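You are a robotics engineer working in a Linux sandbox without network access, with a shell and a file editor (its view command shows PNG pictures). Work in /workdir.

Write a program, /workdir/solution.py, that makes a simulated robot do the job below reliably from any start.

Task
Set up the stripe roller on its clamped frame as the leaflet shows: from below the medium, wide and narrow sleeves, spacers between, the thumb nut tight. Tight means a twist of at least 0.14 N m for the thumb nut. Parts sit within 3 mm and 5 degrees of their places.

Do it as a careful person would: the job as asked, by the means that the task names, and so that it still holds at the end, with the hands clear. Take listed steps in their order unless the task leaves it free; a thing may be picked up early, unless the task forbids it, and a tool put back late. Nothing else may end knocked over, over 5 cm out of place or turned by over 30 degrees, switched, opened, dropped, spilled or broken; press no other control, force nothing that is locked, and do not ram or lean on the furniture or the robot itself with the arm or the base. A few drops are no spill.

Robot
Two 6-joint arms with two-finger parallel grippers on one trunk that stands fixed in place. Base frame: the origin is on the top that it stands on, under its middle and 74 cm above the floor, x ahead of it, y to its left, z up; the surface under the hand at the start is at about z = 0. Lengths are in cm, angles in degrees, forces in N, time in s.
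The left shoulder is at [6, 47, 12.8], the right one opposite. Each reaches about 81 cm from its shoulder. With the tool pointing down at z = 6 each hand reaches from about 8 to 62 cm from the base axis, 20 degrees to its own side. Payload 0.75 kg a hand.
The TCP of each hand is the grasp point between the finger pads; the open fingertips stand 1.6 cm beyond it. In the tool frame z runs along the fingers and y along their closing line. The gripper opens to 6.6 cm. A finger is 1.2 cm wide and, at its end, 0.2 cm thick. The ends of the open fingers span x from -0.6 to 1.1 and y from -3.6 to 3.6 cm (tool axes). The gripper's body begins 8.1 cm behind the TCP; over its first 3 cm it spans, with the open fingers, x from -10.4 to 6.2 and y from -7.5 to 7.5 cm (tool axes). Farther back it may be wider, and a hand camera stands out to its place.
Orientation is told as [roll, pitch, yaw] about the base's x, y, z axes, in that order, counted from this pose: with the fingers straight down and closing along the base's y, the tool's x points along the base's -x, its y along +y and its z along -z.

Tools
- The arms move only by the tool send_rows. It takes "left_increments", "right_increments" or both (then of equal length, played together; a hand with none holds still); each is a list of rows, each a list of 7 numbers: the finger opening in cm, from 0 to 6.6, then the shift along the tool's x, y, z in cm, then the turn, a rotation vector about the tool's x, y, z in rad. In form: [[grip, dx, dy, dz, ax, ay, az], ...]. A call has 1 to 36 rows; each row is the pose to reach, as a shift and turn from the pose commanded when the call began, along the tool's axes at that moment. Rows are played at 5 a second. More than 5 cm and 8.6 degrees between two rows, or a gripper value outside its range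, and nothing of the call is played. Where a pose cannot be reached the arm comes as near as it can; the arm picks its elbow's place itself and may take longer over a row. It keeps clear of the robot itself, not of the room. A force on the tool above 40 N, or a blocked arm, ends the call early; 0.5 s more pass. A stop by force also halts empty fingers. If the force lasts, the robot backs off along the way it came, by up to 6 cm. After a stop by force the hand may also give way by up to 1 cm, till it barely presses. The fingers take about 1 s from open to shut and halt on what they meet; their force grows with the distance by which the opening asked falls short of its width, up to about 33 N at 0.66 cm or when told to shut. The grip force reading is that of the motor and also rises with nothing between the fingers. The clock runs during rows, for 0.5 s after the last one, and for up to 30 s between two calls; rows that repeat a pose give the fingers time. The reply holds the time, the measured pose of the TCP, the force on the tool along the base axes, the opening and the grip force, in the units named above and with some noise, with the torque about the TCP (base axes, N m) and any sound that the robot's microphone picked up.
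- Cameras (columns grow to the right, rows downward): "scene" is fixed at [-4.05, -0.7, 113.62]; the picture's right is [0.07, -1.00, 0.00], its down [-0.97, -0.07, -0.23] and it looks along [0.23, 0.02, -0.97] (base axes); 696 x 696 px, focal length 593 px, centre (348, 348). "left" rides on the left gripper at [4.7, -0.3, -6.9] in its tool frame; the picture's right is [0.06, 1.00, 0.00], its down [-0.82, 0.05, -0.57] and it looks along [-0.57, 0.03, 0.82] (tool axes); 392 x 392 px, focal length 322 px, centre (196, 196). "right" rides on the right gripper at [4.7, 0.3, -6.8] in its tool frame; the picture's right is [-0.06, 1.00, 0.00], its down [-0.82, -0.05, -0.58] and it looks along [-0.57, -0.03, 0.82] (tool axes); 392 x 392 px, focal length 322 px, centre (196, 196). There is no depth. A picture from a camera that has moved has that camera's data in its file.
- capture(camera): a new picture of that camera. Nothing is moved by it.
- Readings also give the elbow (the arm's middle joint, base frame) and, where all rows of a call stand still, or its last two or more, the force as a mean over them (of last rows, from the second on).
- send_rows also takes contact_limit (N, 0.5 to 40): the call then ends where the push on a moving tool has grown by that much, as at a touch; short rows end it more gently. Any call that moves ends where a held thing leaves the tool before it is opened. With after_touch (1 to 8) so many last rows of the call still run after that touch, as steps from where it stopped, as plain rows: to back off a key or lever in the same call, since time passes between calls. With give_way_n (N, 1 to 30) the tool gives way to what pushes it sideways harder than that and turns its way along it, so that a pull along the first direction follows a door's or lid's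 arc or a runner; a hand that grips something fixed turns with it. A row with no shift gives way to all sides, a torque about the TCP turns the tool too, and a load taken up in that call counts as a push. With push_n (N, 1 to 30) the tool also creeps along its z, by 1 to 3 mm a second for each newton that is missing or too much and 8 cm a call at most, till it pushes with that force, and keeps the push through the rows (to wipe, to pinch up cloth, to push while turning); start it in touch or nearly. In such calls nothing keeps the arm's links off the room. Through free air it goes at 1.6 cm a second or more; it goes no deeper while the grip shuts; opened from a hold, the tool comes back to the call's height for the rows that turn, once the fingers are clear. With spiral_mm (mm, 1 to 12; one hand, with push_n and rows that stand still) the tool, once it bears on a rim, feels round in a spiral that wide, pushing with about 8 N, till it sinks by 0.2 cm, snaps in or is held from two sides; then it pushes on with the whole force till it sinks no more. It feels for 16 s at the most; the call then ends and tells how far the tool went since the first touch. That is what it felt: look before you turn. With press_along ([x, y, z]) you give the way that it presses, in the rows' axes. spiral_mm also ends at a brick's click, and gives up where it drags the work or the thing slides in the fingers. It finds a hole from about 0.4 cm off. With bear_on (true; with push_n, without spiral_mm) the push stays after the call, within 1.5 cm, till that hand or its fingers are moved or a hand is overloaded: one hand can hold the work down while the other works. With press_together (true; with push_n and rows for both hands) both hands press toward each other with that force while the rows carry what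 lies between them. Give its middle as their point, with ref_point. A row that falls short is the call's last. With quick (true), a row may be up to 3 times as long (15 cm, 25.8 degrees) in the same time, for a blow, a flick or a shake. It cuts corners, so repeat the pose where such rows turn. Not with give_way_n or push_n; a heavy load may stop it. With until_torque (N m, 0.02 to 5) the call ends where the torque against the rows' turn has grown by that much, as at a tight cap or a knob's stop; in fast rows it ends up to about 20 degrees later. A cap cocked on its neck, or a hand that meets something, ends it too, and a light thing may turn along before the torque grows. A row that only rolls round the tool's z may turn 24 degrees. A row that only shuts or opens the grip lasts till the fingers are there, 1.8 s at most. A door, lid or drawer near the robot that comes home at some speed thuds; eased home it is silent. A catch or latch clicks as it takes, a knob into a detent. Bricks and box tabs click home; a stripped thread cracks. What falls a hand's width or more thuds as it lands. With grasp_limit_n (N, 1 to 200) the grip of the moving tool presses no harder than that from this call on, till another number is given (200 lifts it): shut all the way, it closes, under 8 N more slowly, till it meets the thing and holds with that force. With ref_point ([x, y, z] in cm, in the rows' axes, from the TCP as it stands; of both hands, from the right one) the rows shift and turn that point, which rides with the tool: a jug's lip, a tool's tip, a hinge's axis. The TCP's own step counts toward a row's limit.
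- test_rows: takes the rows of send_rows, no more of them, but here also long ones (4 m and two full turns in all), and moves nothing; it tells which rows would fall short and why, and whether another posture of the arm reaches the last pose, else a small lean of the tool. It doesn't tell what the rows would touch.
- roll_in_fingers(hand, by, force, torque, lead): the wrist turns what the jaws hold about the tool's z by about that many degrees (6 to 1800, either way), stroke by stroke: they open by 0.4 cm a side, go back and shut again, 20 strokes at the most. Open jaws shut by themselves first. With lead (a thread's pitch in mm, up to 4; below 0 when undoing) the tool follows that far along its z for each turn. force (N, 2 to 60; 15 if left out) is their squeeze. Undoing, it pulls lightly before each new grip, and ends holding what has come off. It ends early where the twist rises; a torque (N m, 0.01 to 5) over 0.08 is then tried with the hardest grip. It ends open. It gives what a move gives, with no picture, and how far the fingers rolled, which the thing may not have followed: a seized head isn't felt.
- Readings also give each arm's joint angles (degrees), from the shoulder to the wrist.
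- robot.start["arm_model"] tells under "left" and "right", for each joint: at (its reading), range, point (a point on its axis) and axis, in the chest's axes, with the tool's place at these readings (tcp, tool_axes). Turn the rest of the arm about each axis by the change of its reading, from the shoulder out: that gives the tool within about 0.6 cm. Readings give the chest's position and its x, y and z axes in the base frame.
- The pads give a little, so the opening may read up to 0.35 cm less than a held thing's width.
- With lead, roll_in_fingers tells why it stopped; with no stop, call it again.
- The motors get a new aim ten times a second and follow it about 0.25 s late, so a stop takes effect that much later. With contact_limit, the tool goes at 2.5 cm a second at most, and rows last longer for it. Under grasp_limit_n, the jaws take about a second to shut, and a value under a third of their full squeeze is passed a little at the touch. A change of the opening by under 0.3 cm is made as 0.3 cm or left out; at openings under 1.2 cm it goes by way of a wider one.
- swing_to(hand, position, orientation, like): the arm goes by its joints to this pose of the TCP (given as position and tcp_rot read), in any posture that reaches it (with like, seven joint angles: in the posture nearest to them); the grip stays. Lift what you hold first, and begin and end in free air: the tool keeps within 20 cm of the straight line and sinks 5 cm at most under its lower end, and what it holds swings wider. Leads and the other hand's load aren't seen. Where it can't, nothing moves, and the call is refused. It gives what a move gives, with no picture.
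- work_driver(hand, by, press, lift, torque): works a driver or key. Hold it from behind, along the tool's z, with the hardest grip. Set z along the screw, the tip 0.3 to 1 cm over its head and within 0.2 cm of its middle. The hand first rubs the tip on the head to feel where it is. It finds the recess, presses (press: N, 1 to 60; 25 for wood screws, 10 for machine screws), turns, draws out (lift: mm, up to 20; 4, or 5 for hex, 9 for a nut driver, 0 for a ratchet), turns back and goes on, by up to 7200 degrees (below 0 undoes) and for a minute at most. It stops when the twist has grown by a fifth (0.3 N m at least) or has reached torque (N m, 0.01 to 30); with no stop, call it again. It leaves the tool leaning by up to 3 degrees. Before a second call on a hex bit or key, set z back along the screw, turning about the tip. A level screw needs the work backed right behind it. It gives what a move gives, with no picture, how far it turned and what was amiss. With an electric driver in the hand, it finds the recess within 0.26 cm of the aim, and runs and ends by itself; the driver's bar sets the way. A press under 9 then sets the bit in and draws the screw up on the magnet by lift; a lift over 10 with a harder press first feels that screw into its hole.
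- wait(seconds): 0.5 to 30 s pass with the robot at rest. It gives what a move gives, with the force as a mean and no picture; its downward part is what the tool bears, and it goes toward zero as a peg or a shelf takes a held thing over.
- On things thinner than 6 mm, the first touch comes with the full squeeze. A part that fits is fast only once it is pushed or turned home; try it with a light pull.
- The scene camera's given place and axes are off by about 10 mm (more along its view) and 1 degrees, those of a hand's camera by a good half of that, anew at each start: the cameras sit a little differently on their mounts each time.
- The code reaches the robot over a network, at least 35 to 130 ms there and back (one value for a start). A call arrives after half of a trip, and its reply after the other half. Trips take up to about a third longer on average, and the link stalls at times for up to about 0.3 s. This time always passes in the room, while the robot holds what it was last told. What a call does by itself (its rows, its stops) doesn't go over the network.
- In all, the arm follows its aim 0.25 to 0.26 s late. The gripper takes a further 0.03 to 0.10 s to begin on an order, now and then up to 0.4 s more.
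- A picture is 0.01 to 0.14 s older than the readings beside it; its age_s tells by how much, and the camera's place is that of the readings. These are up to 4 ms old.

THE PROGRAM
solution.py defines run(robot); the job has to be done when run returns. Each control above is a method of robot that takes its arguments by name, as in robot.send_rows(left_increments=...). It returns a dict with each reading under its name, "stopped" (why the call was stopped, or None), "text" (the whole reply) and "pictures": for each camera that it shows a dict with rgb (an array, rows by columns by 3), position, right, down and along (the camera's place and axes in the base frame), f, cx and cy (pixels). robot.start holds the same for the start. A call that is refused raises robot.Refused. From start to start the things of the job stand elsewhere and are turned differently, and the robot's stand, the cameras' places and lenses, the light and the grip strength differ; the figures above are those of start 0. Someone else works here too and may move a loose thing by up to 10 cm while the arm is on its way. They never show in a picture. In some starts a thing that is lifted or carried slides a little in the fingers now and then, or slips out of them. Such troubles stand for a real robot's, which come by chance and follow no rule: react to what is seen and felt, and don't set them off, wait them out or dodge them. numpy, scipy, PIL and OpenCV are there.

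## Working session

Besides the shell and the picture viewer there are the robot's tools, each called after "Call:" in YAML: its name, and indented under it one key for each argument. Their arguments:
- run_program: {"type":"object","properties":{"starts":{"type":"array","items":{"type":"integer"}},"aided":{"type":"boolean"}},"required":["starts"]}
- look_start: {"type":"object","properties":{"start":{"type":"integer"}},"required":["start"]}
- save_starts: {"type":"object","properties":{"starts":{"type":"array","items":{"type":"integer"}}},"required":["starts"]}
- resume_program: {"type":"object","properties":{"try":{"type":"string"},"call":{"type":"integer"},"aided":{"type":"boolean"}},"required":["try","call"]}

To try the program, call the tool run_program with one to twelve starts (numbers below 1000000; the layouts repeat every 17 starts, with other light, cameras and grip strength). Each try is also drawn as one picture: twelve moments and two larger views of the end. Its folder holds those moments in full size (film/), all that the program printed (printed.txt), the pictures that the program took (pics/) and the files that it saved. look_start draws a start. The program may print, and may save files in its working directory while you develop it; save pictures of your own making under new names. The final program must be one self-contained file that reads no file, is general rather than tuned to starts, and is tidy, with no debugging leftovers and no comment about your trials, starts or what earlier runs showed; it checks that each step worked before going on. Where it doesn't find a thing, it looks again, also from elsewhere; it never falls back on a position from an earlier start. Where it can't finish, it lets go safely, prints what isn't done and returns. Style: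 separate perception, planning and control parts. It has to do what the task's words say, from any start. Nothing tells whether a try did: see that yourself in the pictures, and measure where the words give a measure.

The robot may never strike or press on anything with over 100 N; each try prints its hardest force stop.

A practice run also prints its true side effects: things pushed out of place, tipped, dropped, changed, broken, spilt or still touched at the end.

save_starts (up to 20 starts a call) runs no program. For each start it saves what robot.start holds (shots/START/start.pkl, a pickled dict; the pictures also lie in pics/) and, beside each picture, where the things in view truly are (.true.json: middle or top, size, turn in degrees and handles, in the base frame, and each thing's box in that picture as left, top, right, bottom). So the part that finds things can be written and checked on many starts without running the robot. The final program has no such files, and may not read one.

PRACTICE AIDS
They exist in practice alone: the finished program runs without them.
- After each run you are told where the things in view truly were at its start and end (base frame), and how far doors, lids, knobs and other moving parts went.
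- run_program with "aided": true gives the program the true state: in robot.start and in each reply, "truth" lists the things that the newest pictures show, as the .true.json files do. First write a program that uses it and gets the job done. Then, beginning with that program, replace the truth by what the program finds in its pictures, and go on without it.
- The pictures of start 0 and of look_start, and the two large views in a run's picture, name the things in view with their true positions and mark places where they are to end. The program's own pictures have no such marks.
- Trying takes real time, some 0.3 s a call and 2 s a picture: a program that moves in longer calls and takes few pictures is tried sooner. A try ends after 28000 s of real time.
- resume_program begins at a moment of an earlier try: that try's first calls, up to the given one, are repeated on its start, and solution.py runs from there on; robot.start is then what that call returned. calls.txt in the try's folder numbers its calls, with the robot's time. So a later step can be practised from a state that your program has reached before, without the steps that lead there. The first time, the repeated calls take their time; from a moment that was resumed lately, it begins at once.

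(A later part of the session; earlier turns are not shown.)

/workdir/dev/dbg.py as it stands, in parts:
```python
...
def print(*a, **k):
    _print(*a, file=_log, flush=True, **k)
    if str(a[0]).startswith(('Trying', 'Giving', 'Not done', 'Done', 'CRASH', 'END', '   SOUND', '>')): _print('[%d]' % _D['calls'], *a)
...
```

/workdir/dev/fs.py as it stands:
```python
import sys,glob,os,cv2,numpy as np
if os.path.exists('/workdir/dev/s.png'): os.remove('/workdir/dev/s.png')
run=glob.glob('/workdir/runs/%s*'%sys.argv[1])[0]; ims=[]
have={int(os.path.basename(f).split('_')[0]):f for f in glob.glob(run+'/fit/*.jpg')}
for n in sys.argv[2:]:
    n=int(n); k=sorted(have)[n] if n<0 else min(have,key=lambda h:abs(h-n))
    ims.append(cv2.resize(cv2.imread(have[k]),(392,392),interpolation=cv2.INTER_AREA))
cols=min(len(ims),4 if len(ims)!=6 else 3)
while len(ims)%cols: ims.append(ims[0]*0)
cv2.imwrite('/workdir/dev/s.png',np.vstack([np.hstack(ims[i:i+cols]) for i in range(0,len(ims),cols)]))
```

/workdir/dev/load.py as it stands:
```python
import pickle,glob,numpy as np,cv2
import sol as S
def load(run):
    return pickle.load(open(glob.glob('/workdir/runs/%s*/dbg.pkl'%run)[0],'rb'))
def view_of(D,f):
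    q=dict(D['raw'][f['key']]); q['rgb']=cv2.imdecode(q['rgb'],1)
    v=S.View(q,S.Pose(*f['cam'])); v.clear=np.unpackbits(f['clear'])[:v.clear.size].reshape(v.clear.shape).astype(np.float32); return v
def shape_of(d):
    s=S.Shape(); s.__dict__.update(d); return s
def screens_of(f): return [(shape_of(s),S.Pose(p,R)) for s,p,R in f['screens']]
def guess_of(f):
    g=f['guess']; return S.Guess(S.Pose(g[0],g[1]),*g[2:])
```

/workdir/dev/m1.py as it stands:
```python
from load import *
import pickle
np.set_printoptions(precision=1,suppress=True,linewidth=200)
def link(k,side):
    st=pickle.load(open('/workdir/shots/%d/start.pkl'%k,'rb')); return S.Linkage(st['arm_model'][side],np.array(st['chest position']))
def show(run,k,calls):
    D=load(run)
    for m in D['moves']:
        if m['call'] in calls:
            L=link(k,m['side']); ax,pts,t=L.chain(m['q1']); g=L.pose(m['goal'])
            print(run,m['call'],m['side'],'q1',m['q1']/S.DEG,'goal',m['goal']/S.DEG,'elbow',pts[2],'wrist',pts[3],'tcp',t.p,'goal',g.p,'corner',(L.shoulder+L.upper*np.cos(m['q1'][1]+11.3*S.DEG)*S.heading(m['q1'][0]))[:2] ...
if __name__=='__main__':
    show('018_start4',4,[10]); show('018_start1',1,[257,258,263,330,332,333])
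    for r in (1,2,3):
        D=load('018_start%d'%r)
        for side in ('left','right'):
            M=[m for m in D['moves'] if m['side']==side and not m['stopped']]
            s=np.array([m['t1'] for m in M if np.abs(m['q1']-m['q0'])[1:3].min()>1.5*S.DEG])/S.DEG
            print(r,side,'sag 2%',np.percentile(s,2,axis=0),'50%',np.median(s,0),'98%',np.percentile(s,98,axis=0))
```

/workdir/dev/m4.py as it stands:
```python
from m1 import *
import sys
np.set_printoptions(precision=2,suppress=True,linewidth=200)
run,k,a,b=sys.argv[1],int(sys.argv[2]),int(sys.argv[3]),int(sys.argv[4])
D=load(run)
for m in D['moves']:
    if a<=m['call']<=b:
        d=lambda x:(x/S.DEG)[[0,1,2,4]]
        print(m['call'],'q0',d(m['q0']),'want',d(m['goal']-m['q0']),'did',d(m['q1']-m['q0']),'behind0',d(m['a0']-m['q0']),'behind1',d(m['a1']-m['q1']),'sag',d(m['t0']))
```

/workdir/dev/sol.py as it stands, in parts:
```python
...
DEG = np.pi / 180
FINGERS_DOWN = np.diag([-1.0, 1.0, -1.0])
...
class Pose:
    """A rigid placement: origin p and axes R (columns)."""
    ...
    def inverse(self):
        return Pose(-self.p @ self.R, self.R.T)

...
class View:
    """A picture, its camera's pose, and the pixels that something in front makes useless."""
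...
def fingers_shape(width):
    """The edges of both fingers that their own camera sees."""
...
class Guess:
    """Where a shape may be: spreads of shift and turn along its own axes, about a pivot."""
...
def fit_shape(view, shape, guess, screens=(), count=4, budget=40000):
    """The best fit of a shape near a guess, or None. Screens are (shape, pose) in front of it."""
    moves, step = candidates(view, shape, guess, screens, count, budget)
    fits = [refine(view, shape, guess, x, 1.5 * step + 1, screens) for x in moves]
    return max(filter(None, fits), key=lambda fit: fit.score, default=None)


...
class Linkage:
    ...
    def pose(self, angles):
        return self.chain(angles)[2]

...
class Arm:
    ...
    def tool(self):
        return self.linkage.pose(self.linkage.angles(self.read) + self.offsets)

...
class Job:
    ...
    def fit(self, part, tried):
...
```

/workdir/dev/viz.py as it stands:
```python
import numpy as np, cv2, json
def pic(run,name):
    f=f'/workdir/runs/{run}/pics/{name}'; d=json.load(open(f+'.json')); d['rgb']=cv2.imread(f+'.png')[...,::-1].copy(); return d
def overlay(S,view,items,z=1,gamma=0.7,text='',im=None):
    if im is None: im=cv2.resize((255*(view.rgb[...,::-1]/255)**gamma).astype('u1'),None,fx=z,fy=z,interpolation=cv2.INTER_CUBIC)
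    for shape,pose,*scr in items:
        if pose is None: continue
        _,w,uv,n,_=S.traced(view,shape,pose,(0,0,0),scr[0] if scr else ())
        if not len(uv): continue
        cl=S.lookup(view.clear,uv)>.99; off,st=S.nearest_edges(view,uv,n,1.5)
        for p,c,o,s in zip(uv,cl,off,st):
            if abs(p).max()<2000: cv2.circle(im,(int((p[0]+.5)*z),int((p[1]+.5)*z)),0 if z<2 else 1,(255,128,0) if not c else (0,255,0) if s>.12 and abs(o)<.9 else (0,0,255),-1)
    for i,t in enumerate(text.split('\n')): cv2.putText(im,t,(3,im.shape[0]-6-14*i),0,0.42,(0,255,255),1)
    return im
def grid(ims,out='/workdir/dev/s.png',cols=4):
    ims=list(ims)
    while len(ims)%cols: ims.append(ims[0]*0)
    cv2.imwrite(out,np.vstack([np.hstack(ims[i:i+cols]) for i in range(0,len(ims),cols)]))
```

View /workdir/dev/s.png

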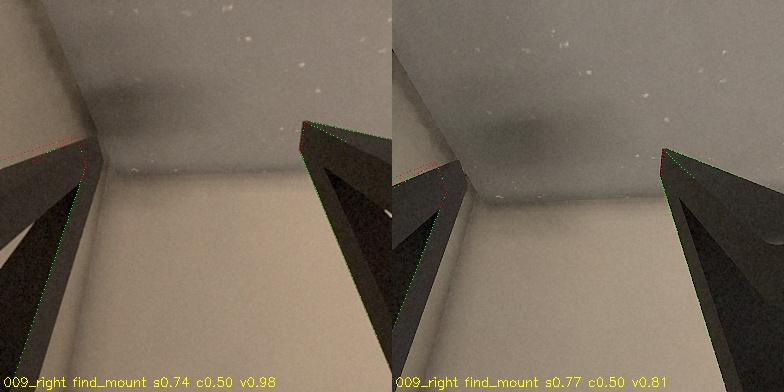

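```bash
cd /workdir/dev; cat > t9.py <<'EOF'
from load import *
import viz,time,sys
from sol import *
np.set_printoptions(precision=2,suppress=True,linewidth=200)
def cases():
    for run in sorted(glob.glob('/workdir/runs/02[13]_start*')):
        k=int(run.split('start')[1]); D=load(run.split('/')[-1]+'/../'+run.split('/')[-1]) 
        for f in D['fits']:
            if f['who']=='find_mount': yield k,f['key'].split('_')[1],view_of(D,f),guess_of(f).pose,2*abs(f['shape']['lines'][0][0][1])
import os
if not os.path.exists('mounts.pkl'):
    C=[(k,s,v.rgb.astype('u1'),v.f,v.centre,v.pose.p,v.pose.R,t.p,t.R,w) for k,s,v,t,w in cases()]
    for k in range(17):
        st=pickle.load(open('/workdir/shots/%d/start.pkl'%k,'rb'))
        for s in('left','right'):
            v=View(st['pictures'][s]); R=Rotation.from_euler('xyz',st[s+'_tcp_rot'],degrees=True).as_matrix()@FINGERS_DOWN
            C.append((k,s,v.rgb.astype('u1'),v.f,v.centre,v.pose.p,v.pose.R,np.array(st[s+'_position']),R,st[s+'_grip_width']))
    pickle.dump(C,open('mounts.pkl','wb'))
C=sorted(pickle.load(open('mounts.pkl','rb')),key=lambda c:c[:2])
def shape(width):
    s=fingers_shape(width); return s
ims=[]
for k,s,rgb,f,c,p,R,tp,tR,w in C:
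    v=View(dict(rgb=rgb,f=f,cx=c[0]+.5,cy=c[1]+.5),Pose(p,R)); tool=Pose(tp,tR); out=[]
    for kw,sp in((dict(count=4),0.45),(dict(count=20,budget=80000),0.6)):
        t=time.time(); fit=fit_shape(v,fingers_shape(w),Guess(tool,sp,0.4*DEG,0.4*DEG,(4.7,0,-6.9)),**kw)
        out.append('s%.2f %s %.1fs'%(fit.support,(fit.pose.inverse()@v.pose).p-(tool.inverse()@v.pose).p,time.time()-t))
    print(k,s[0],*out); ims.append(cv2.resize(viz.overlay(S,v,[(fingers_shape(w),fit.pose)],text='%d %s'%(k,s)),(196,196),interpolation=cv2.INTER_AREA))
viz.grid(ims,cols=10)
EOF
python3 t9.py
```

```text
0 l s0.90 [-0.3   0.52  0.54] 0.1s s0.90 [-0.3   0.52  0.54] 0.3s
0 r s0.93 [ 0.09  0.18 -0.41] 0.1s s0.93 [ 0.09  0.18 -0.41] 0.3s
1 l s0.89 [-0.25  0.04  1.04] 0.1s s0.89 [-0.25  0.04  1.04] 0.3s
1 l s0.86 [-0.25  0.05  1.06] 0.1s s0.86 [-0.25  0.05  1.06] 0.3s
1 r s0.91 [-0.38  0.18 -0.54] 0.1s s0.91 [-0.38  0.18 -0.54] 0.4s
1 r s0.95 [-0.38  0.18 -0.54] 0.1s s0.95 [-0.38  0.18 -0.54] 0.4s
2 l s0.95 [-0.34  0.25  0.49] 0.1s s0.95 [-0.34  0.25  0.49] 0.4s
2 l s0.94 [-0.33  0.25  0.49] 0.1s s0.94 [-0.33  0.25  0.49] 0.4s
2 r s0.96 [-0.96  0.08  0.  ] 0.1s s0.96 [-0.96  0.08  0.  ] 0.3s
2 r s0.97 [-0.95  0.09  0.01] 0.1s s0.96 [-0.95  0.09  0.01] 0.3s
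3 l s0.87 [0.3  0.41 0.47] 0.1s s0.87 [0.3  0.41 0.47] 0.3s
3 r s0.91 [ 0.16  0.34 -0.07] 0.1s s0.92 [ 0.16  0.34 -0.07] 0.4s
4 l s0.92 [ 0.36 -0.22  0.3 ] 0.1s s0.92 [ 0.36 -0.22  0.3 ] 0.3s
4 l s0.93 [ 0.38 -0.19  0.3 ] 0.1s s0.94 [ 0.38 -0.19  0.3 ] 0.4s
4 r s0.90 [ 0.07  0.23 -0.02] 0.1s s0.90 [ 0.07  0.23 -0.02] 0.3s
4 r s0.92 [ 0.07  0.23 -0.02] 0.1s s0.92 [ 0.07  0.23 -0.02] 0.3s
5 l s0.88 [0.02 0.05 0.11] 0.1s s0.88 [0.02 0.05 0.11] 0.4s
5 l s0.88 [0.02 0.05 0.11] 0.1s s0.88 [0.02 0.05 0.11] 0.4s
5 r s0.90 [-0.34 -0.05 -0.24] 0.1s s0.90 [-0.34 -0.05 -0.24] 0.3s
5 r s0.96 [-0.33 -0.04 -0.25] 0.1s s0.96 [-0.33 -0.04 -0.25] 0.3s
6 l s0.88 [0.16 0.13 0.01] 0.1s s0.88 [0.16 0.13 0.01] 0.3s
6 l s0.89 [0.16 0.13 0.01] 0.1s s0.89 [0.16 0.13 0.01] 0.3s
6 l s0.89 [0.16 0.11 0.06] 0.1s s0.89 [0.16 0.11 0.06] 0.3s
6 r s0.88 [-0.27 -0.33  0.09] 0.1s s0.87 [-0.27 -0.33  0.09] 0.3s
6 r s0.89 [-0.27 -0.33  0.09] 0.1s s0.89 [-0.27 -0.33  0.09] 0.3s
6 r s0.92 [-0.26 -0.33  0.09] 0.1s s0.92 [-0.26 -0.33  0.09] 0.3s
7 l s0.86 [ 0.18  0.25 -0.41] 0.1s s0.86 [ 0.18  0.25 -0.41] 0.3s
7 l s0.87 [ 0.18  0.25 -0.41] 0.1s s0.87 [ 0.18  0.25 -0.41] 0.3s
7 l s0.89 [ 0.2   0.25 -0.38] 0.1s s0.89 [ 0.2   0.25 -0.38] 0.3s
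7 r s0.76 [0.49 1.22 0.17] 0.1s s0.92 [ 0.99  1.03 -0.89] 0.4s
7 r s0.77 [0.49 1.22 0.17] 0.1s s0.92 [ 0.99  1.03 -0.89] 0.4s
7 r s0.76 [0.5  1.17 0.13] 0.1s s0.93 [ 1.    1.03 -0.89] 0.4s
8 l s0.94 [ 0.54  0.4  -0.09] 0.1s s0.94 [ 0.54  0.4  -0.09] 0.3s
8 l s0.94 [ 0.54  0.4  -0.09] 0.1s s0.94 [ 0.54  0.4  -0.09] 0.3s
8 r s0.90 [-0.06  0.35 -0.53] 0.1s s0.90 [-0.06  0.35 -0.53] 0.3s
8 r s0.94 [-0.06  0.34 -0.53] 0.1s s0.94 [-0.06  0.34 -0.53] 0.3s
9 l s0.93 [ 0.31  0.08 -0.18] 0.1s s0.93 [ 0.31  0.08 -0.18] 0.4s
9 l s0.93 [ 0.31  0.09 -0.17] 0.1s s0.93 [ 0.31  0.09 -0.17] 0.4s
9 r s0.74 [-0.16  0.08 -0.32] 0.1s s0.92 [ 0.23 -0.08 -1.25] 0.3s
9 r s0.76 [ 0.25 -0.29 -1.15] 0.1s s0.93 [ 0.23 -0.08 -1.26] 0.3s
10 l s0.91 [-0.36  0.11  0.18] 0.1s s0.91 [-0.36  0.11  0.18] 0.3s
10 l s0.95 [-0.36  0.11  0.18] 0.1s s0.95 [-0.36  0.11  0.18] 0.3s
10 r s0.90 [-0.38  0.07  0.1 ] 0.1s s0.90 [-0.38  0.07  0.1 ] 0.4s
10 r s0.92 [-0.39  0.08  0.1 ] 0.1s s0.92 [-0.39  0.08  0.1 ] 0.4s
11 l s0.89 [-0.27 -0.01 -0.33] 0.1s s0.90 [-0.26 -0.01 -0.33] 0.4s
11 l s0.92 [-0.27  0.01 -0.32] 0.1s s0.92 [-0.27  0.01 -0.32] 0.4s
11 r s0.89 [0.11 0.6  0.02] 0.1s s0.89 [0.11 0.6  0.02] 0.4s
11 r s0.89 [0.11 0.6  0.01] 0.1s s0.89 [0.11 0.61 0.01] 0.4s
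12 l s0.90 [-0.12  0.48 -0.12] 0.1s s0.90 [-0.12  0.48 -0.12] 0.4s
12 r s0.96 [-0.67 -0.24  0.43] 0.1s s0.96 [-0.67 -0.24  0.43] 0.4s
13 l s0.90 [-0.12 -0.8   0.05] 0.1s s0.90 [-0.12 -0.8   0.05] 0.3s
13 r s0.91 [ 0.22 -0.23 -0.17] 0.1s s0.91 [ 0.22 -0.24 -0.17] 0.3s
14 l s0.87 [-0.12 -0.18 -0.01] 0.1s s0.87 [-0.12 -0.18 -0.01] 0.3s
14 r s0.94 [-0.61 -0.15  0.36] 0.1s s0.95 [-0.61 -0.15  0.36] 0.4s
15 l s0.89 [-0.31 -0.71  0.21] 0.1s s0.89 [-0.31 -0.71  0.21] 0.3s
15 r s0.91 [ 0.7   0.22 -1.44] 0.1s s0.91 [ 0.7   0.22 -1.44] 0.3s
16 l s0.95 [-0.64 -0.21  0.22] 0.1s s0.95 [-0.64 -0.21  0.22] 0.3s
16 r s0.91 [ 0.47 -0.24 -0.54] 0.1s s0.91 [ 0.47 -0.24 -0.54] 0.4s
```

```bash
cd /workdir/dev; python3 - <<'EOF'
import re,glob,numpy as np
from collections import defaultdict
np.set_printoptions(precision=1,suppress=True,linewidth=200)
A=defaultdict(list)
for f in sorted(glob.glob('/workdir/runs/02[13]*/log.txt')):
    for l in open(f):
        m=re.match(r'\s+mv\[(\d+)\] (\w) n(\d+) (\w+) .* F \[(.*?)\]',l)
        if m: A[m[4]].append((np.array(m[5].split(),float),f[14:25],m[1]))
for k,v in A.items():
    n=np.array([np.linalg.norm(x[0]) for x in v]); print(k,len(v),np.percentile(n,[50,90,99,100]),[(x[1],x[2],x[0].tolist()) for x in sorted(v,key=lambda x:-np.linalg.norm(x[0])) if 'start9' not in x[1]][:3])
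EOF
./lg 023_start11 420 432 200 | grep -v learn; ./lg 023_start7 262 266 250
```

```text
travel 697 [2.2 3.6 5.1 6.1] [('023_start10', '332', [-3.4, 4.5, -2.4]), ('021_start4/', '432', [2.6, 5.3, 1.1]), ('023_start6/', '320', [-2.1, 4.6, -2.7])]
settle 1376 [ 2.4  4.7 12.2 37.4] [('023_start11', '417', [6.3, -15.2, 1.4]), ('023_start11', '426', [1.2, 0.2, 11.8]), ('021_start2/', '475', [3.7, 5.1, -10.0])]
pick 115 [1.7 2.3 2.7 2.9] [('021_start1/', '210', [-0.8, 1.0, -2.4]), ('023_start7/', '23', [0.0, 0.5, -2.6]), ('023_start6/', '23', [-0.6, -0.1, -2.5])]
lower 968 [ 1.6  4.1  7.3 10.5] [('021_start5/', '424', [0.0, 0.8, 10.5]), ('023_start6/', '444', [-0.6, 1.4, 10.2]), ('021_start4/', '447', [1.8, 1.9, 9.0])]
let_go 105 [2.1 3.5 4.1 4.4] [('021_start5/', '398', [0.3, -4.3, 0.6]), ('023_start10', '423', [2.4, -3.0, 1.4]), ('023_start7/', '260', [2.9, -2.6, 1.2])]
check_seat 97 [2.2 3.  3.4 3.6] [('023_start8/', '172', [1.7, -3.1, -0.6]), ('021_start2/', '221', [2.1, -2.6, 0.3]), ('021_start6/', '155', [2.7, -1.9, 0.0])]
put_down 15 [ 4.5  8.  18.8 20.4] [('023_start11', '436', [0.5, 1.3, 20.4]), ('021_start4/', '415', [1.5, -2.3, 7.9]), ('023_start8/', '416', [-0.3, 0.1, 7.4])]
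start_thread 19 [ 8.9 13.5 14.1 14.2] [('023_start11', '493', [-2.5, -6.8, -12.2]), ('021_start1/', '404', [-3.5, -4.9, -12.1]), ('023_start8/', '446', [-3.2, -2.9, -12.8])]
screw_down 7 [5.2 5.6 5.8 5.9] [('021_start4/', '522', [-2.9, -4.8, -1.7]), ('023_start10', '513', [-3.5, -2.8, -3.2]), ('023_start6/', '526', [-2.8, -3.7, -2.6])]
clear_hands 24 [1.8 3.4 4.  4. ] [('021_start6/', '497', [1.6, 3.3, 1.2]), ('023_start10', '378', [-1.8, -2.7, -1.2]), ('023_start7/', '220', [1.2, 3.1, -0.6])]
 fit 420_left sight_load s0.87 c0.94 v0.75 d [ 0.08 -0.17 -0. ] tilt [-2.76 2.73] 0.1s
 fit 420_left offset_by_holder s0.58 c0.67 v0.69 d [ 0.16 -0.27 0.33] tilt [-0.55 -0.07] 0.4s
 fit 421_right offset_by_watcher s0.66 c0.73 v0.64 d [-0.19 -0.16 0.09] tilt [0.37 0.09] 0.3s
 fit 421_right offset_by_watcher s0.94 c0.92 v0.72 d [-0.11 0.64 -0.47] tilt [-2.75 2.32] 0.1s
 OFFSET [ 0.44 -0.47 -0.04 2.56 2.52] 0.03 <- [ 0.34 -0.27 -0.02 2.8 2.21] [ 0.29 -0.63 0.11 2.23 3.12]
 OFFSET [ 0.44 -0.47 -0.04 2.56 2.52] 0.03 <- [ 0.34 -0.27 -0.02 2.8 2.21] [ 0.29 -0.63 0.11 2.23 3.12]
 measured at 19.25 truth [([25.1, -1.4, 19.8], 4)] grip [-0.26 0.04 1.73] [ 4.39 -2.02 -57.09]
 mv[422] l n1 settle err [-0.21 0.87 -0.24] [-0.5 -0.4 0.4] lead [0.2 0.03 0.88] F [-0.6 1. -0.5] w 2.66
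 mv[423] l n1 settle err [-0.17 0.62 -0.28] [-1.2 -0.4 -0. ] lead [-0.49 0.13 0.44] F [ 2.2 -1.9 6. ] w 2.66
 mv[424] l n1 settle err [-0.31 0.87 -0.53] [-0.2 -0. -0. ] lead [-0.51 -0.03 0.68] F [ 2.3 -2.7 6.2] w 2.66
 mv[425] l n2 settle err [-0.43 0.92 -0.49] [-0.2 0.2 0.2] lead [-0.49 -0.06 0.3 ] F [ 1.9 -2.7 8.2] w 2.66
 mv[426] l n2 settle err [-0.41 0.97 -0.56] [0.3 0.3 0.2] lead [-0.43 -0.19 -0.46] F [ 1.2 0.2 11.8] w 2.66
 fit 427_left sight_load s0.95 c0.96 v0.75 d [ 0.06 -0.11 0.15] tilt [-8.01 15.92] 0.1s
 fit 427_left offset_by_holder s0.59 c0.68 v0.66 d [0.04 0.06 0.12] tilt [-0.89 -0.31] 0.4s
 fit 428_right offset_by_watcher s0.67 c0.73 v0.65 d [-0.12 -0.05 0.04] tilt [-0.06 0.07] 0.4s
 fit 428_right offset_by_watcher s0.86 c0.89 v0.60 d [ 0.4 0.35 -0.39] tilt [-10.91 17.81] 0.1s
 OFFSET [ 0.33 -0.74 0.64 17.91 9.28] 0.03 <- [ 0.31 -0.67 0.52 16.22 7.17] [-0.12 -1.08 0.78 17.75 10.85]
 OFFSET [ 0.33 -0.74 0.64 17.91 9.28] 0.03 <- [ 0.31 -0.67 0.52 16.22 7.17] [-0.12 -1.08 0.78 17.75 10.85]
 measured at 19.25 truth [([25.0, -0.9, 19.2], 21)] grip [-0.38 0.05 1.57] [ 22. -3.57 -52.78]
 [429] send_rows stopped=None | ['left hand out of reach, approached as far as the arm can: row 3 (row 3: joint 5 at its end (1 is at the shoulder); short by 0.8 cm and 4.0 degrees)']
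 mv[429] l n5 settle err [-1.45 3.04 -2.4 ] [-10.3 -5.3 0.3] lead [ 0.1 0.02 -0.42] F [-1.3 1.6 2.5] w 2.63
Trying again: the left arm was stopped: the pose is out of reach
== clear_hands call 429 sim 621 real 463
 mv[430] l n2 clear_hands err [-0.38 0.8 -1.23] [1.1 0.6 0.4] lead [ 0.1 -0.05 1.56] F [ 1.1 -0.9 -0.7] w 2.63
 mv[431] r n27 travel err [-0.07 0.23 0.51] [ 0.9 -0.8 -0.2] lead [-0.12 -0.13 0.28] F [2.2 0.8 0.5] w 6.12
== put_down call 431 sim 628 real 470
 mv[432] l n22 travel err [-0.28 0. -0.52] [ 2.4 -0.2 0.9] lead [-0.15 -0.12 -0.15] F [-0.4 -0.1 1.2] w 2.63
 fit 262_left height_on_roller s0.71 c0.64 v0.97 d [ 0.05 0.01 -0.17] tilt [-0.39 -1.79] 0.5s
 fit 262_left height_on_roller s0.83 c0.88 v1.00 d [-0.02 0.16 -0.53] tilt [-0.27 -0.92] 0.1s
 learn left [-0.05 -0.28 -0.27 -1.94 0.95 -0.26] left tilt [-0.13 -1.28] pos [34.92 -7.47 -0.02]
SEAT wide sleeve -0.03132966722806785 [([35.5, -7.0, 12.1], 0)]
 mv[263] l n24 travel err [ 0.03 -0.77 0.51] [-1.5 -0.7 -1.6] lead [0.22 0.18 0.23] F [-1.7 0.2 -2. ] w 6.57
 mv[264] r n18 travel err [ 0.09 0.11 -0.03] [ 0.9 -0.1 0.6] lead [ 0.38 -0.12 0.45] F [-3. 0.4 -1.3] w 6.57
== survey call 264 sim 398 real 293
 room [35.32 -6.86 0. ] {'narrow': [27.5, 33.3], 'orange': [47.7, -12.9], 'green': [21.8, -46.2], 'thumb': [39.0, 5.6]}
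PLAN green spacer None
Trying again: no hand can take the green spacer from where it is
== clear_hands call 265 sim 398 real 295
 grip[266] left 6.6 -> 6.57 0.0
```

```bash
cd /workdir/dev; ./lg 023_start11 392 445 200 | grep -v "learn\|OFFSET" | head -70; grep -n "Refus\|short" ../runs/023_start11/log.txt | head
```

```text
 mv[392] r n5 check_seat err [ 0.05 -0.2 0.08] [-0.5 0.3 -0. ] lead [-0.41 0.09 0.3 ] F [ 1.8 1.5 -0.5] w 6.12
 fit 393_right height_on_roller s0.74 c0.60 v0.58 d [-0.16 -0.39 -0.03] tilt [0.5 0.28] 0.4s
 fit 393_right height_on_roller s0.78 c0.16 v1.00 d [-0.04 -0.06 -0.46] tilt [0.62 0.56] 0.1s
SEAT orange end cap 0.035248163640901 [([25.5, -2.0, 17.0], 0)]
 mv[394] l n24 travel err [ 0.21 -0.09 0.41] [-0.5 -1.4 -0. ] lead [0.28 0.27 0.39] F [-0.9 -0.2 -1.8] w 6.59
 mv[395] r n22 travel err [ 0.45 0.21 -0.01] [ 1.1 -0.6 -0.1] lead [ 0.16 -0.14 0.22] F [-1.8 -0.4 -1.3] w 6.12
== survey call 395 sim 576 real 422
 room [25.41 -1.2 0. ] {'thumb': [29.0, 9.0]}
PLAN thumb nut Plan(side='left', tilt=0.03490658503988659, pick_azimuth=np.float64(-1.0269742074547463), put_azimuth=np.float64(-1.188255810092671), place=None)
== pick call 396 sim 576 real 423
 mv[397] l n22 travel err [ 0.27 0.11 -0.22] [ 1. -0.3 0.2] lead [-0.21 -0.49 0.42] F [-1.2 1.7 -0.2] w 4.90
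 fit 398_left sight_part s0.85 c0.92 v1.00 d [ 0.27 -1.58 -0.11] tilt [-1.01 0.44] 0.1s
 mv[399] l n7 settle err [-0.04 0.32 -0.23] [ 0.7 -0.2 -0.2] lead [-0.48 -0.24 0.06] F [ 0.6 -0.2 -0.1] w 4.90
 mv[400] l n1 settle err [-0.1 -0.23 0.16] [-0.5 0.3 0.1] lead [ 0.32 -0.39 0.49] F [-2. 2.6 0.8] w 4.90
 fit 401_left sight_part s0.79 c0.99 v1.00 d [-0.06 -0.06 0.09] tilt [-1.35 -0.19] 0.1s
 mv[402] l n4 settle err [0.09 0.05 0.15] [ 0. 0. -0.] lead [-0.45 -0.25 -0.09] F [-0.2 -0.2 0.3] w 4.90
 fit 403_left sight_part s0.75 c1.00 v1.00 d [ 0.01 -0.04 0.03] tilt [-0.31 -0.07] 0.1s
 grip[404] left 0.0 -> 2.66 24.9
 mv[405] l n4 pick err [ 0.14 -0.32 -0.11] [-0.5 -0.5 -0.3] lead [-0.15 -0.67 1.58] F [ 0. -0.5 -2.2] w 2.66
 fit 406_left sight_load s0.84 c1.00 v0.74 d [ 0.14 0.03 -0.01] tilt [-1.36 0.3 ] 0.1s
== screw_on call 406 sim 589 real 430
 mv[407] l n31 travel err [-0.72 0.23 0.15] [ 0. -0.1 -1. ] lead [-0. -0.12 0.32] F [-1. 1.9 -0.5] w 2.66
 mv[408] r n29 travel err [ 0.05 -0.18 -0.56] [-0.9 -1. 0.3] lead [-0.04 0.02 -0.07] F [-0.5 0. 1.3] w 6.12
 fit 409_right sight_frame s0.68 c0.68 v0.63 d [-0.18 0.06 -0.03] tilt [ 0.29 -0.14] 0.4s
 mv[410] l n1 settle err [ 0.3 0.16 -0.94] [1.6 0.5 0.4] lead [0.11 0.37 1.39] F [ 0.1 0. -0.4] w 2.66
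 mv[411] l n2 settle err [0.2 0.31 0.44] [0.1 0. 0.4] lead [-0.36 -0.01 0.93] F [0.5 0.6 0.5] w 2.66
 mv[412] l n1 settle err [ 0.05 -0.12 -0.35] [ 0.3 0.1 -0.2] lead [-0.41 0.15 1.5 ] F [ 1.1 -1.3 -0.8] w 2.66
 fit 413_left sight_load s0.87 c0.97 v0.73 d [-0. -0. -0.] tilt [-0.32 -0.31] 0.1s
 fit 413_left offset_by_holder s0.65 c0.77 v0.55 d [-0.43 0.67 -0.53] tilt [-0.39 -2.23] 0.4s
 fit 414_right offset_by_watcher s0.68 c0.76 v0.64 d [ 0.37 0.31 -0.14] tilt [1.35 0.87] 0.4s
 fit 414_right offset_by_watcher s0.87 c0.97 v0.38 d [ 0.01 -0.51 0.57] tilt [0.69 1.32] 0.1s
 measured at 19.9 truth [([25.9, -2.4, 21.0], 1)] grip [-0.07 0.02 1.73] [ -1.61 -1.37 -57.26]
 mv[415] l n1 settle err [-0.12 0.24 0.29] [-0.5 0.1 0.2] lead [-0.31 -0.17 0.8 ] F [-1.1 3.9 -1.3] w 2.66
 mv[416] l n1 settle err [ 0.16 -0.43 -0.3 ] [-0.5 -0.1 0. ] lead [-0.32 -0.11 0.56] F [-1.2 3.1 -2. ] w 2.66
 mv[417] l n1 settle err [ 0.11 -0.35 -0.53] [-0.7 -0.1 0.2] lead [-0.59 0.58 1.65] F [ 6.3 -15.2 1.4] w 2.66
 mv[418] l n1 settle err [-0.17 0.28 0.31] [ 0.7 -0.1 -0. ] lead [-0.3 0.06 1.15] F [ 0.4 -1.4 0.1] w 2.66
 mv[419] l n1 settle err [-0.28 0.21 -0.28] [ 1. 0.4 -0.3] lead [0.23 0.33 1.66] F [ 2.4 -4.6 0.8] w 2.66
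 fit 420_left sight_load s0.87 c0.94 v0.75 d [ 0.08 -0.17 -0. ] tilt [-2.76 2.73] 0.1s
 fit 420_left offset_by_holder s0.58 c0.67 v0.69 d [ 0.16 -0.27 0.33] tilt [-0.55 -0.07] 0.4s
 fit 421_right offset_by_watcher s0.66 c0.73 v0.64 d [-0.19 -0.16 0.09] tilt [0.37 0.09] 0.3s
 fit 421_right offset_by_watcher s0.94 c0.92 v0.72 d [-0.11 0.64 -0.47] tilt [-2.75 2.32] 0.1s
 measured at 19.25 truth [([25.1, -1.4, 19.8], 4)] grip [-0.26 0.04 1.73] [ 4.39 -2.02 -57.09]
 mv[422] l n1 settle err [-0.21 0.87 -0.24] [-0.5 -0.4 0.4] lead [0.2 0.03 0.88] F [-0.6 1. -0.5] w 2.66
 mv[423] l n1 settle err [-0.17 0.62 -0.28] [-1.2 -0.4 -0. ] lead [-0.49 0.13 0.44] F [ 2.2 -1.9 6. ] w 2.66
 mv[424] l n1 settle err [-0.31 0.87 -0.53] [-0.2 -0. -0. ] lead [-0.51 -0.03 0.68] F [ 2.3 -2.7 6.2] w 2.66
 mv[425] l n2 settle err [-0.43 0.92 -0.49] [-0.2 0.2 0.2] lead [-0.49 -0.06 0.3 ] F [ 1.9 -2.7 8.2] w 2.66
 mv[426] l n2 settle err [-0.41 0.97 -0.56] [0.3 0.3 0.2] lead [-0.43 -0.19 -0.46] F [ 1.2 0.2 11.8] w 2.66
 fit 427_left sight_load s0.95 c0.96 v0.75 d [ 0.06 -0.11 0.15] tilt [-8.01 15.92] 0.1s
 fit 427_left offset_by_holder s0.59 c0.68 v0.66 d [0.04 0.06 0.12] tilt [-0.89 -0.31] 0.4s
 fit 428_right offset_by_watcher s0.67 c0.73 v0.65 d [-0.12 -0.05 0.04] tilt [-0.06 0.07] 0.4s
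 fit 428_right offset_by_watcher s0.86 c0.89 v0.60 d [ 0.4 0.35 -0.39] tilt [-10.91 17.81] 0.1s
 measured at 19.25 truth [([25.0, -0.9, 19.2], 21)] grip [-0.38 0.05 1.57] [ 22. -3.57 -52.78]
 [429] send_rows stopped=None | ['left hand out of reach, approached as far as the arm can: row 3 (row 3: joint 5 at its end (1 is at the shoulder); short by 0.8 cm and 4.0 degrees)']
 mv[429] l n5 settle err [-1.45 3.04 -2.4 ] [-10.3 -5.3 0.3] lead [ 0.1 0.02 -0.42] F [-1.3 1.6 2.5] w 2.63
Trying again: the left arm was stopped: the pose is out of reach
== clear_hands call 429 sim 621 real 463
 mv[430] l n2 clear_hands err [-0.38 0.8 -1.23] [1.1 0.6 0.4] lead [ 0.1 -0.05 1.56] F [ 1.1 -0.9 -0.7] w 2.63
 mv[431] r n27 travel err [-0.07 0.23 0.51] [ 0.9 -0.8 -0.2] lead [-0.12 -0.13 0.28] F [2.2 0.8 0.5] w 6.12
== put_down call 431 sim 628 real 470
 mv[432] l n22 travel err [-0.28 0. -0.52] [ 2.4 -0.2 0.9] lead [-0.15 -0.12 -0.15] F [-0.4 -0.1 1.2] w 2.63
 fit 433_left sight_load s0.57 c0.99 v0.67 d [ 0.12 -0.34 0.86] tilt [-5.87 -0.27] 0.1s
 mv[434] l n5 settle err [ 0.37 -0.13 -0.08] [-0. -0.1 -0. ] lead [-0.17 0.06 -0.08] F [-0.7 -0.5 1.2] w 2.63
 mv[435] l n1 settle err [ 0.05 0.04 -0.06] [-0.1 0.2 -0.1] lead [-0.51 -0.26 0.64] F [ 0.6 -1.9 -1.1] w 2.63
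 mv[436] l n4 put_down err [ 0. -0.09 0.82] [-0.3 0.2 0.3] lead [-0.59 0.14 -0.85] F [ 0.5 1.3 20.4] w 2.59
 grip[437] left 3.9000000000000004 -> 3.78 0.0
 mv[438] l n6 let_go err [-0.27 -0.14 0.05] [-0.6 0.3 -0.5] lead [ 0.2 -0.49 1.01] F [ 0.3 -0.4 -1.6] w 3.89
 grip[439] right 6.6 -> 6.59 0.0
 mv[440] l n25 travel err [-0.3 0.12 0.06] [-1.2 0.6 -0.1] lead [ 0.55 -0.03 0.4 ] F [-0.7 -0.4 -0.9] w 3.89
== survey call 440 sim 647 real 479
 room [25.41 -1.2 0. ] {'thumb': [9.8, 16.4]}
770:   [429] send_rows stopped=None | ['left hand out of reach, approached as far as the arm can: row 3 (row 3: joint 5 at its end (1 is at the shoulder); short by 0.8 cm and 4.0 degrees)']
```

```bash
cd /workdir/dev; ./lg 023_start11 413 414 200 | grep  "learn\|OFFSET"; python3 m4.py 023_start11 0 410 426; python3 fs.py 023_start11 413 414 420 421
```

```text
 learn right [-0.09 -0.02 -0.08 -0.07 -1.78 2.99] left tilt [1.1 0.71] pos [26.13 -1.93 -0.02]
 OFFSET [-0.4 0.54 -0.75 1.34 -0.02] 0.04 <- [-0.49 0.75 -0.58 1.91 -0.07] [-0.04 0.64 -0.62 0.45 0.67]
 OFFSET [-0.4 0.54 -0.75 1.34 -0.02] 0.04 <- [-0.49 0.75 -0.58 1.91 -0.07] [-0.04 0.64 -0.62 0.45 0.67]
410 q0 [-69.07  30.75   2.22 119.54] want [ 0.69  1.44  4.21 -3.14] did [ 1.01 -1.12  1.15 -0.96] behind0 [ 0.3  -0.17 -1.76  0.47] behind1 [ 0.61  2.17  1.26 -0.54] sag [ 0.62 -1.02 -2.4   1.64]
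411 q0 [-68.06  29.63   3.38 118.58] want [-0.32  2.56  3.06 -2.18] did [ 0.    1.84  0.68 -0.45] behind0 [ 0.61  2.17  1.26 -0.54] behind1 [-0.03  2.89  3.64 -2.27] sag [ 0.62  1.55  0.66 -0.54]
412 q0 [-68.06  31.47   4.06 118.13] want [-0.32  0.72  2.38 -1.73] did [-0.32 -1.11 -0.5  -0.32] behind0 [-0.03  2.89  3.64 -2.27] behind1 [-0.03  4.65  5.88 -3.41] sag [ 0.29  2.2   2.4  -2.  ]
415 q0 [-68.38  30.36   3.56 117.81] want [-0.4   5.33 11.85 -5.28] did [-0.33  7.32 14.98 -6.86] behind0 [-0.03  4.65  5.88 -3.41] behind1 [-0.1   0.84 -0.13 -0.42] sag [ 0.29  2.2   2.4  -2.  ]
416 q0 [-68.71  37.67  18.54 110.95] want [-0.07 -1.98 -3.13  1.58] did [-0.04 -2.93 -4.29  1.25] behind0 [-0.1   0.84 -0.13 -0.42] behind1 [-0.13  0.54 -0.16 -0.09] sag [ 0.22  0.22 -0.73 -0.42]
417 q0 [-68.75  34.75  14.25 112.2 ] want [-0.03  0.94  1.16  0.33] did [ 0.    1.37  3.05 -1.77] behind0 [-0.13  0.54 -0.16 -0.09] behind1 [-0.17  1.35 -0.85  2.01] sag [ 0.19  1.16  0.44 -0.09]
418 q0 [-68.75  36.12  17.29 110.43] want [-0.03 -0.43 -1.88  2.1 ] did [-0.23 -0.78 -3.17  3.71] behind0 [-0.17  1.35 -0.85  2.01] behind1 [ 0.03  0.89 -0.75  0.39] sag [ 0.15  1.16 -1.45  2.  ]
419 q0 [-68.98  35.34  14.12 114.13] want [ 0.2   0.35  1.29 -1.61] did [-0.01  0.42  2.02 -1.21] behind0 [ 0.03  0.89 -0.75  0.39] behind1 [ 0.68  1.71 -0.28  0.  ] sag [ 0.15  1.16 -0.15  0.39]
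422 q0 [-68.99  35.76  16.13 112.92] want [  0.82  -8.75 -15.86  10.42] did [  0.92  -6.26 -11.44   7.87] behind0 [ 0.68  1.71 -0.28  0.  ] behind1 [ 0.58 -0.76 -3.5   1.34] sag [ 0.36  1.16 -0.88  0.  ]
423 q0 [-68.07  29.5    4.7  120.79] want [-0.1  -2.48 -4.42  2.55] did [ 0.   -0.13 -0.21 -0.53] behind0 [ 0.58 -0.76 -3.5   1.34] behind1 [-0.06 -0.42 -1.76  1.68] sag [ 0.36 -0.14 -2.4   1.34]
424 q0 [-68.06  29.37   4.48 120.26] want [-0.1  -2.36 -4.21  3.08] did [-0.03  0.72  2.02 -0.3 ] behind0 [-0.06 -0.42 -1.76  1.68] behind1 [-0.13 -1.18 -3.82  2.35] sag [ 0.26 -0.14 -2.36  1.68]
425 q0 [-68.09  30.09   6.5  119.96] want [-0.07 -3.08 -6.22  3.38] did [-0.01  0.53  0.98 -0.34] behind0 [-0.13 -1.18 -3.82  2.35] behind1 [-0.2  -2.09 -4.76  2.97] sag [ 0.19 -0.56 -2.4   2.  ]
426 q0 [-68.1   30.62   7.48 119.62] want [-0.07 -3.61 -7.2   3.72] did [-0.03 -2.07 -3.91  2.35] behind0 [-0.2  -2.09 -4.76  2.97] behind1 [-0.23 -0.94 -0.85  0.62] sag [ 0.12 -1.47 -2.4   2.  ]
```

View /workdir/dev/s.png

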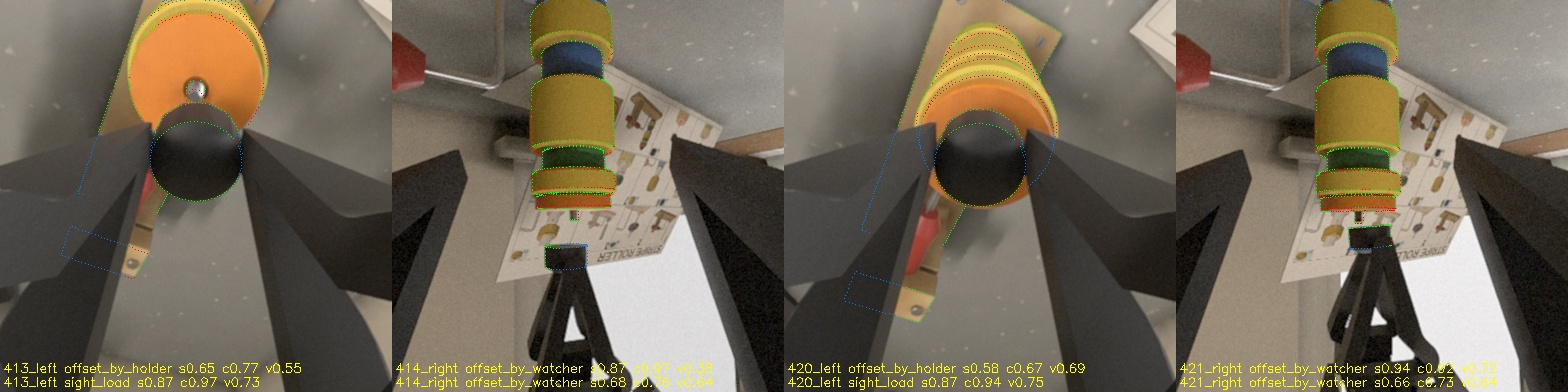

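```bash
cd /workdir/dev; ./lg 023_start10 366 376 170 | grep -v "learn\|OFFSET" | tail -12; grep -h SOUND ../runs/02[13]*/log.txt; python3 - <<'EOF'
import re,glob,numpy as np,pickle
st=pickle.load(open('/workdir/shots/0/start.pkl','rb')); print(st['arm_model']['right']['range'])
# in-hand changes
for f in sorted(glob.glob('/workdir/runs/02[13]*/log.txt')):
    out=[]; first=True
    for l in open(f):
        if l.startswith('== pick'): first=True
        m=re.match(r'\s+fit (\d+)_\w+ sight_load s(\S+) c(\S+) v\S+ d \[(.*?)\]',l)
        if m:
            d=np.array(m[4].split(),float)
            if np.linalg.norm(d)>(0.45 if first else 0.15) or float(m[2])<0.65: out.append((m[1],m[2],d.tolist(),'first' if first else ''))
            first=False
    print(f[14:26],out)
EOF
```

```text
 fit 372_right sight_load s0.89 c0.11 v0.79 d [-0. 0.01 -0.01] tilt [-0.08 0.43] 0.2s
 fit 372_right offset_by_holder s0.69 c0.40 v0.30 d [-0.03 -0.15 0.02] tilt [-0.38 -1.46] 0.3s
 fit 372_right fit_target s0.66 c0.50 v1.00 d [0.01 0.03 0. ] tilt [-0.39 -1.46] 0.0s
 fit 373_left offset_by_watcher s0.72 c0.87 v0.73 d [ 0.04 -0.02 -0.03] tilt [ 0.25 -0.17] 0.4s
 fit 373_left offset_by_watcher s0.83 c0.25 v0.82 d [-0.04 0.08 0.02] tilt [ 0.05 -0.14] 0.1s
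 fit 373_left fit_target s0.73 c0.50 v1.00 d [ 0.05 -0.16 -0.11] tilt [ 0.25 -0.17] 0.0s
 measured at 19.9 truth [([35.7, -7.1, 21.3], 0)] grip [ 0.29 -0.01 1.51] [-19.93 0.2 -53.72]
 mv[374] r n1 settle err [ 0.14 -0.09 -0.07] [-0.3 -0.2 0.1] lead [-0.02 -0.27 0.93] F [2.8 2.7 2.1] w 4.83
 fit 375_right sight_load s0.89 c0.09 v0.79 d [-0. -0. 0.] tilt [-0.09 -0.09] 0.2s
Trying again: the orange end cap does not sit in the fingers as it should
== clear_hands call 375 sim 508 real 383
 grip[376] left 6.6 -> 6.6 0.1
   SOUND[331] ['heard: thud']
[[-175.0, 175.0], [-104.0, 70.0], [0.0, 0.0], [2.0, 178.0], [-175.0, 175.0], [-105.0, 126.0], [-175.0, 175.0]]
021_start1/l [('029', '0.61', [-0.02, 0.0, -0.01], ''), ('032', '0.62', [0.0, -0.0, -0.0], ''), ('040', '0.60', [0.0, 0.0, -0.0], ''), ('088', '0.64', [0.03, 0.09, -0.18], ''), ('101', '0.68', [-0.07, -0.14, 0.2], '')]
021_start2/l [('087', '0.63', [-0.02, -0.04, -0.06], ''), ('119', '0.57', [-0.01, -0.01, -0.06], '')]
021_start4/l [('026', '0.55', [0.06, 0.03, -0.01], 'first'), ('078', '0.76', [-0.09, -0.19, 0.02], '')]
021_start5/l [('089', '0.63', [-0.03, -0.06, -0.06], '')]
021_start6/l []
021_start7/l [('029', '0.63', [-0.03, 0.04, 0.03], ''), ('033', '0.61', [0.0, 0.0, -0.0], ''), ('041', '0.61', [0.0, -0.01, -0.01], ''), ('071', '0.82', [-0.24, -0.14, 0.38], 'first'), ('076', '0.51', [-0.04, -0.02, 0.11], ''), ('081', '0.47', [0.02, 0.02, 0.06], ''), ('106', '0.70', [-0.01, -0.01, 0.29], '')]
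023_start10/ []
023_start11/ [('420', '0.87', [0.08, -0.17, -0.0], ''), ('427', '0.95', [0.06, -0.11, 0.15], ''), ('433', '0.57', [0.12, -0.34, 0.86], '')]
023_start6/l [('034', '0.63', [0.01, -0.02, -0.01], ''), ('043', '0.61', [-0.0, 0.01, 0.0], ''), ('285', '0.78', [-0.07, -0.12, -0.5], ''), ('405', '0.64', [0.13, -0.11, -0.05], 'first')]
023_start7/l [('030', '0.62', [-0.03, 0.04, 0.03], ''), ('033', '0.64', [-0.0, 0.0, 0.0], ''), ('039', '0.57', [0.01, -0.01, -0.01], ''), ('048', '0.60', [0.0, -0.01, -0.0], '')]
023_start8/l []
023_start9/l []
```

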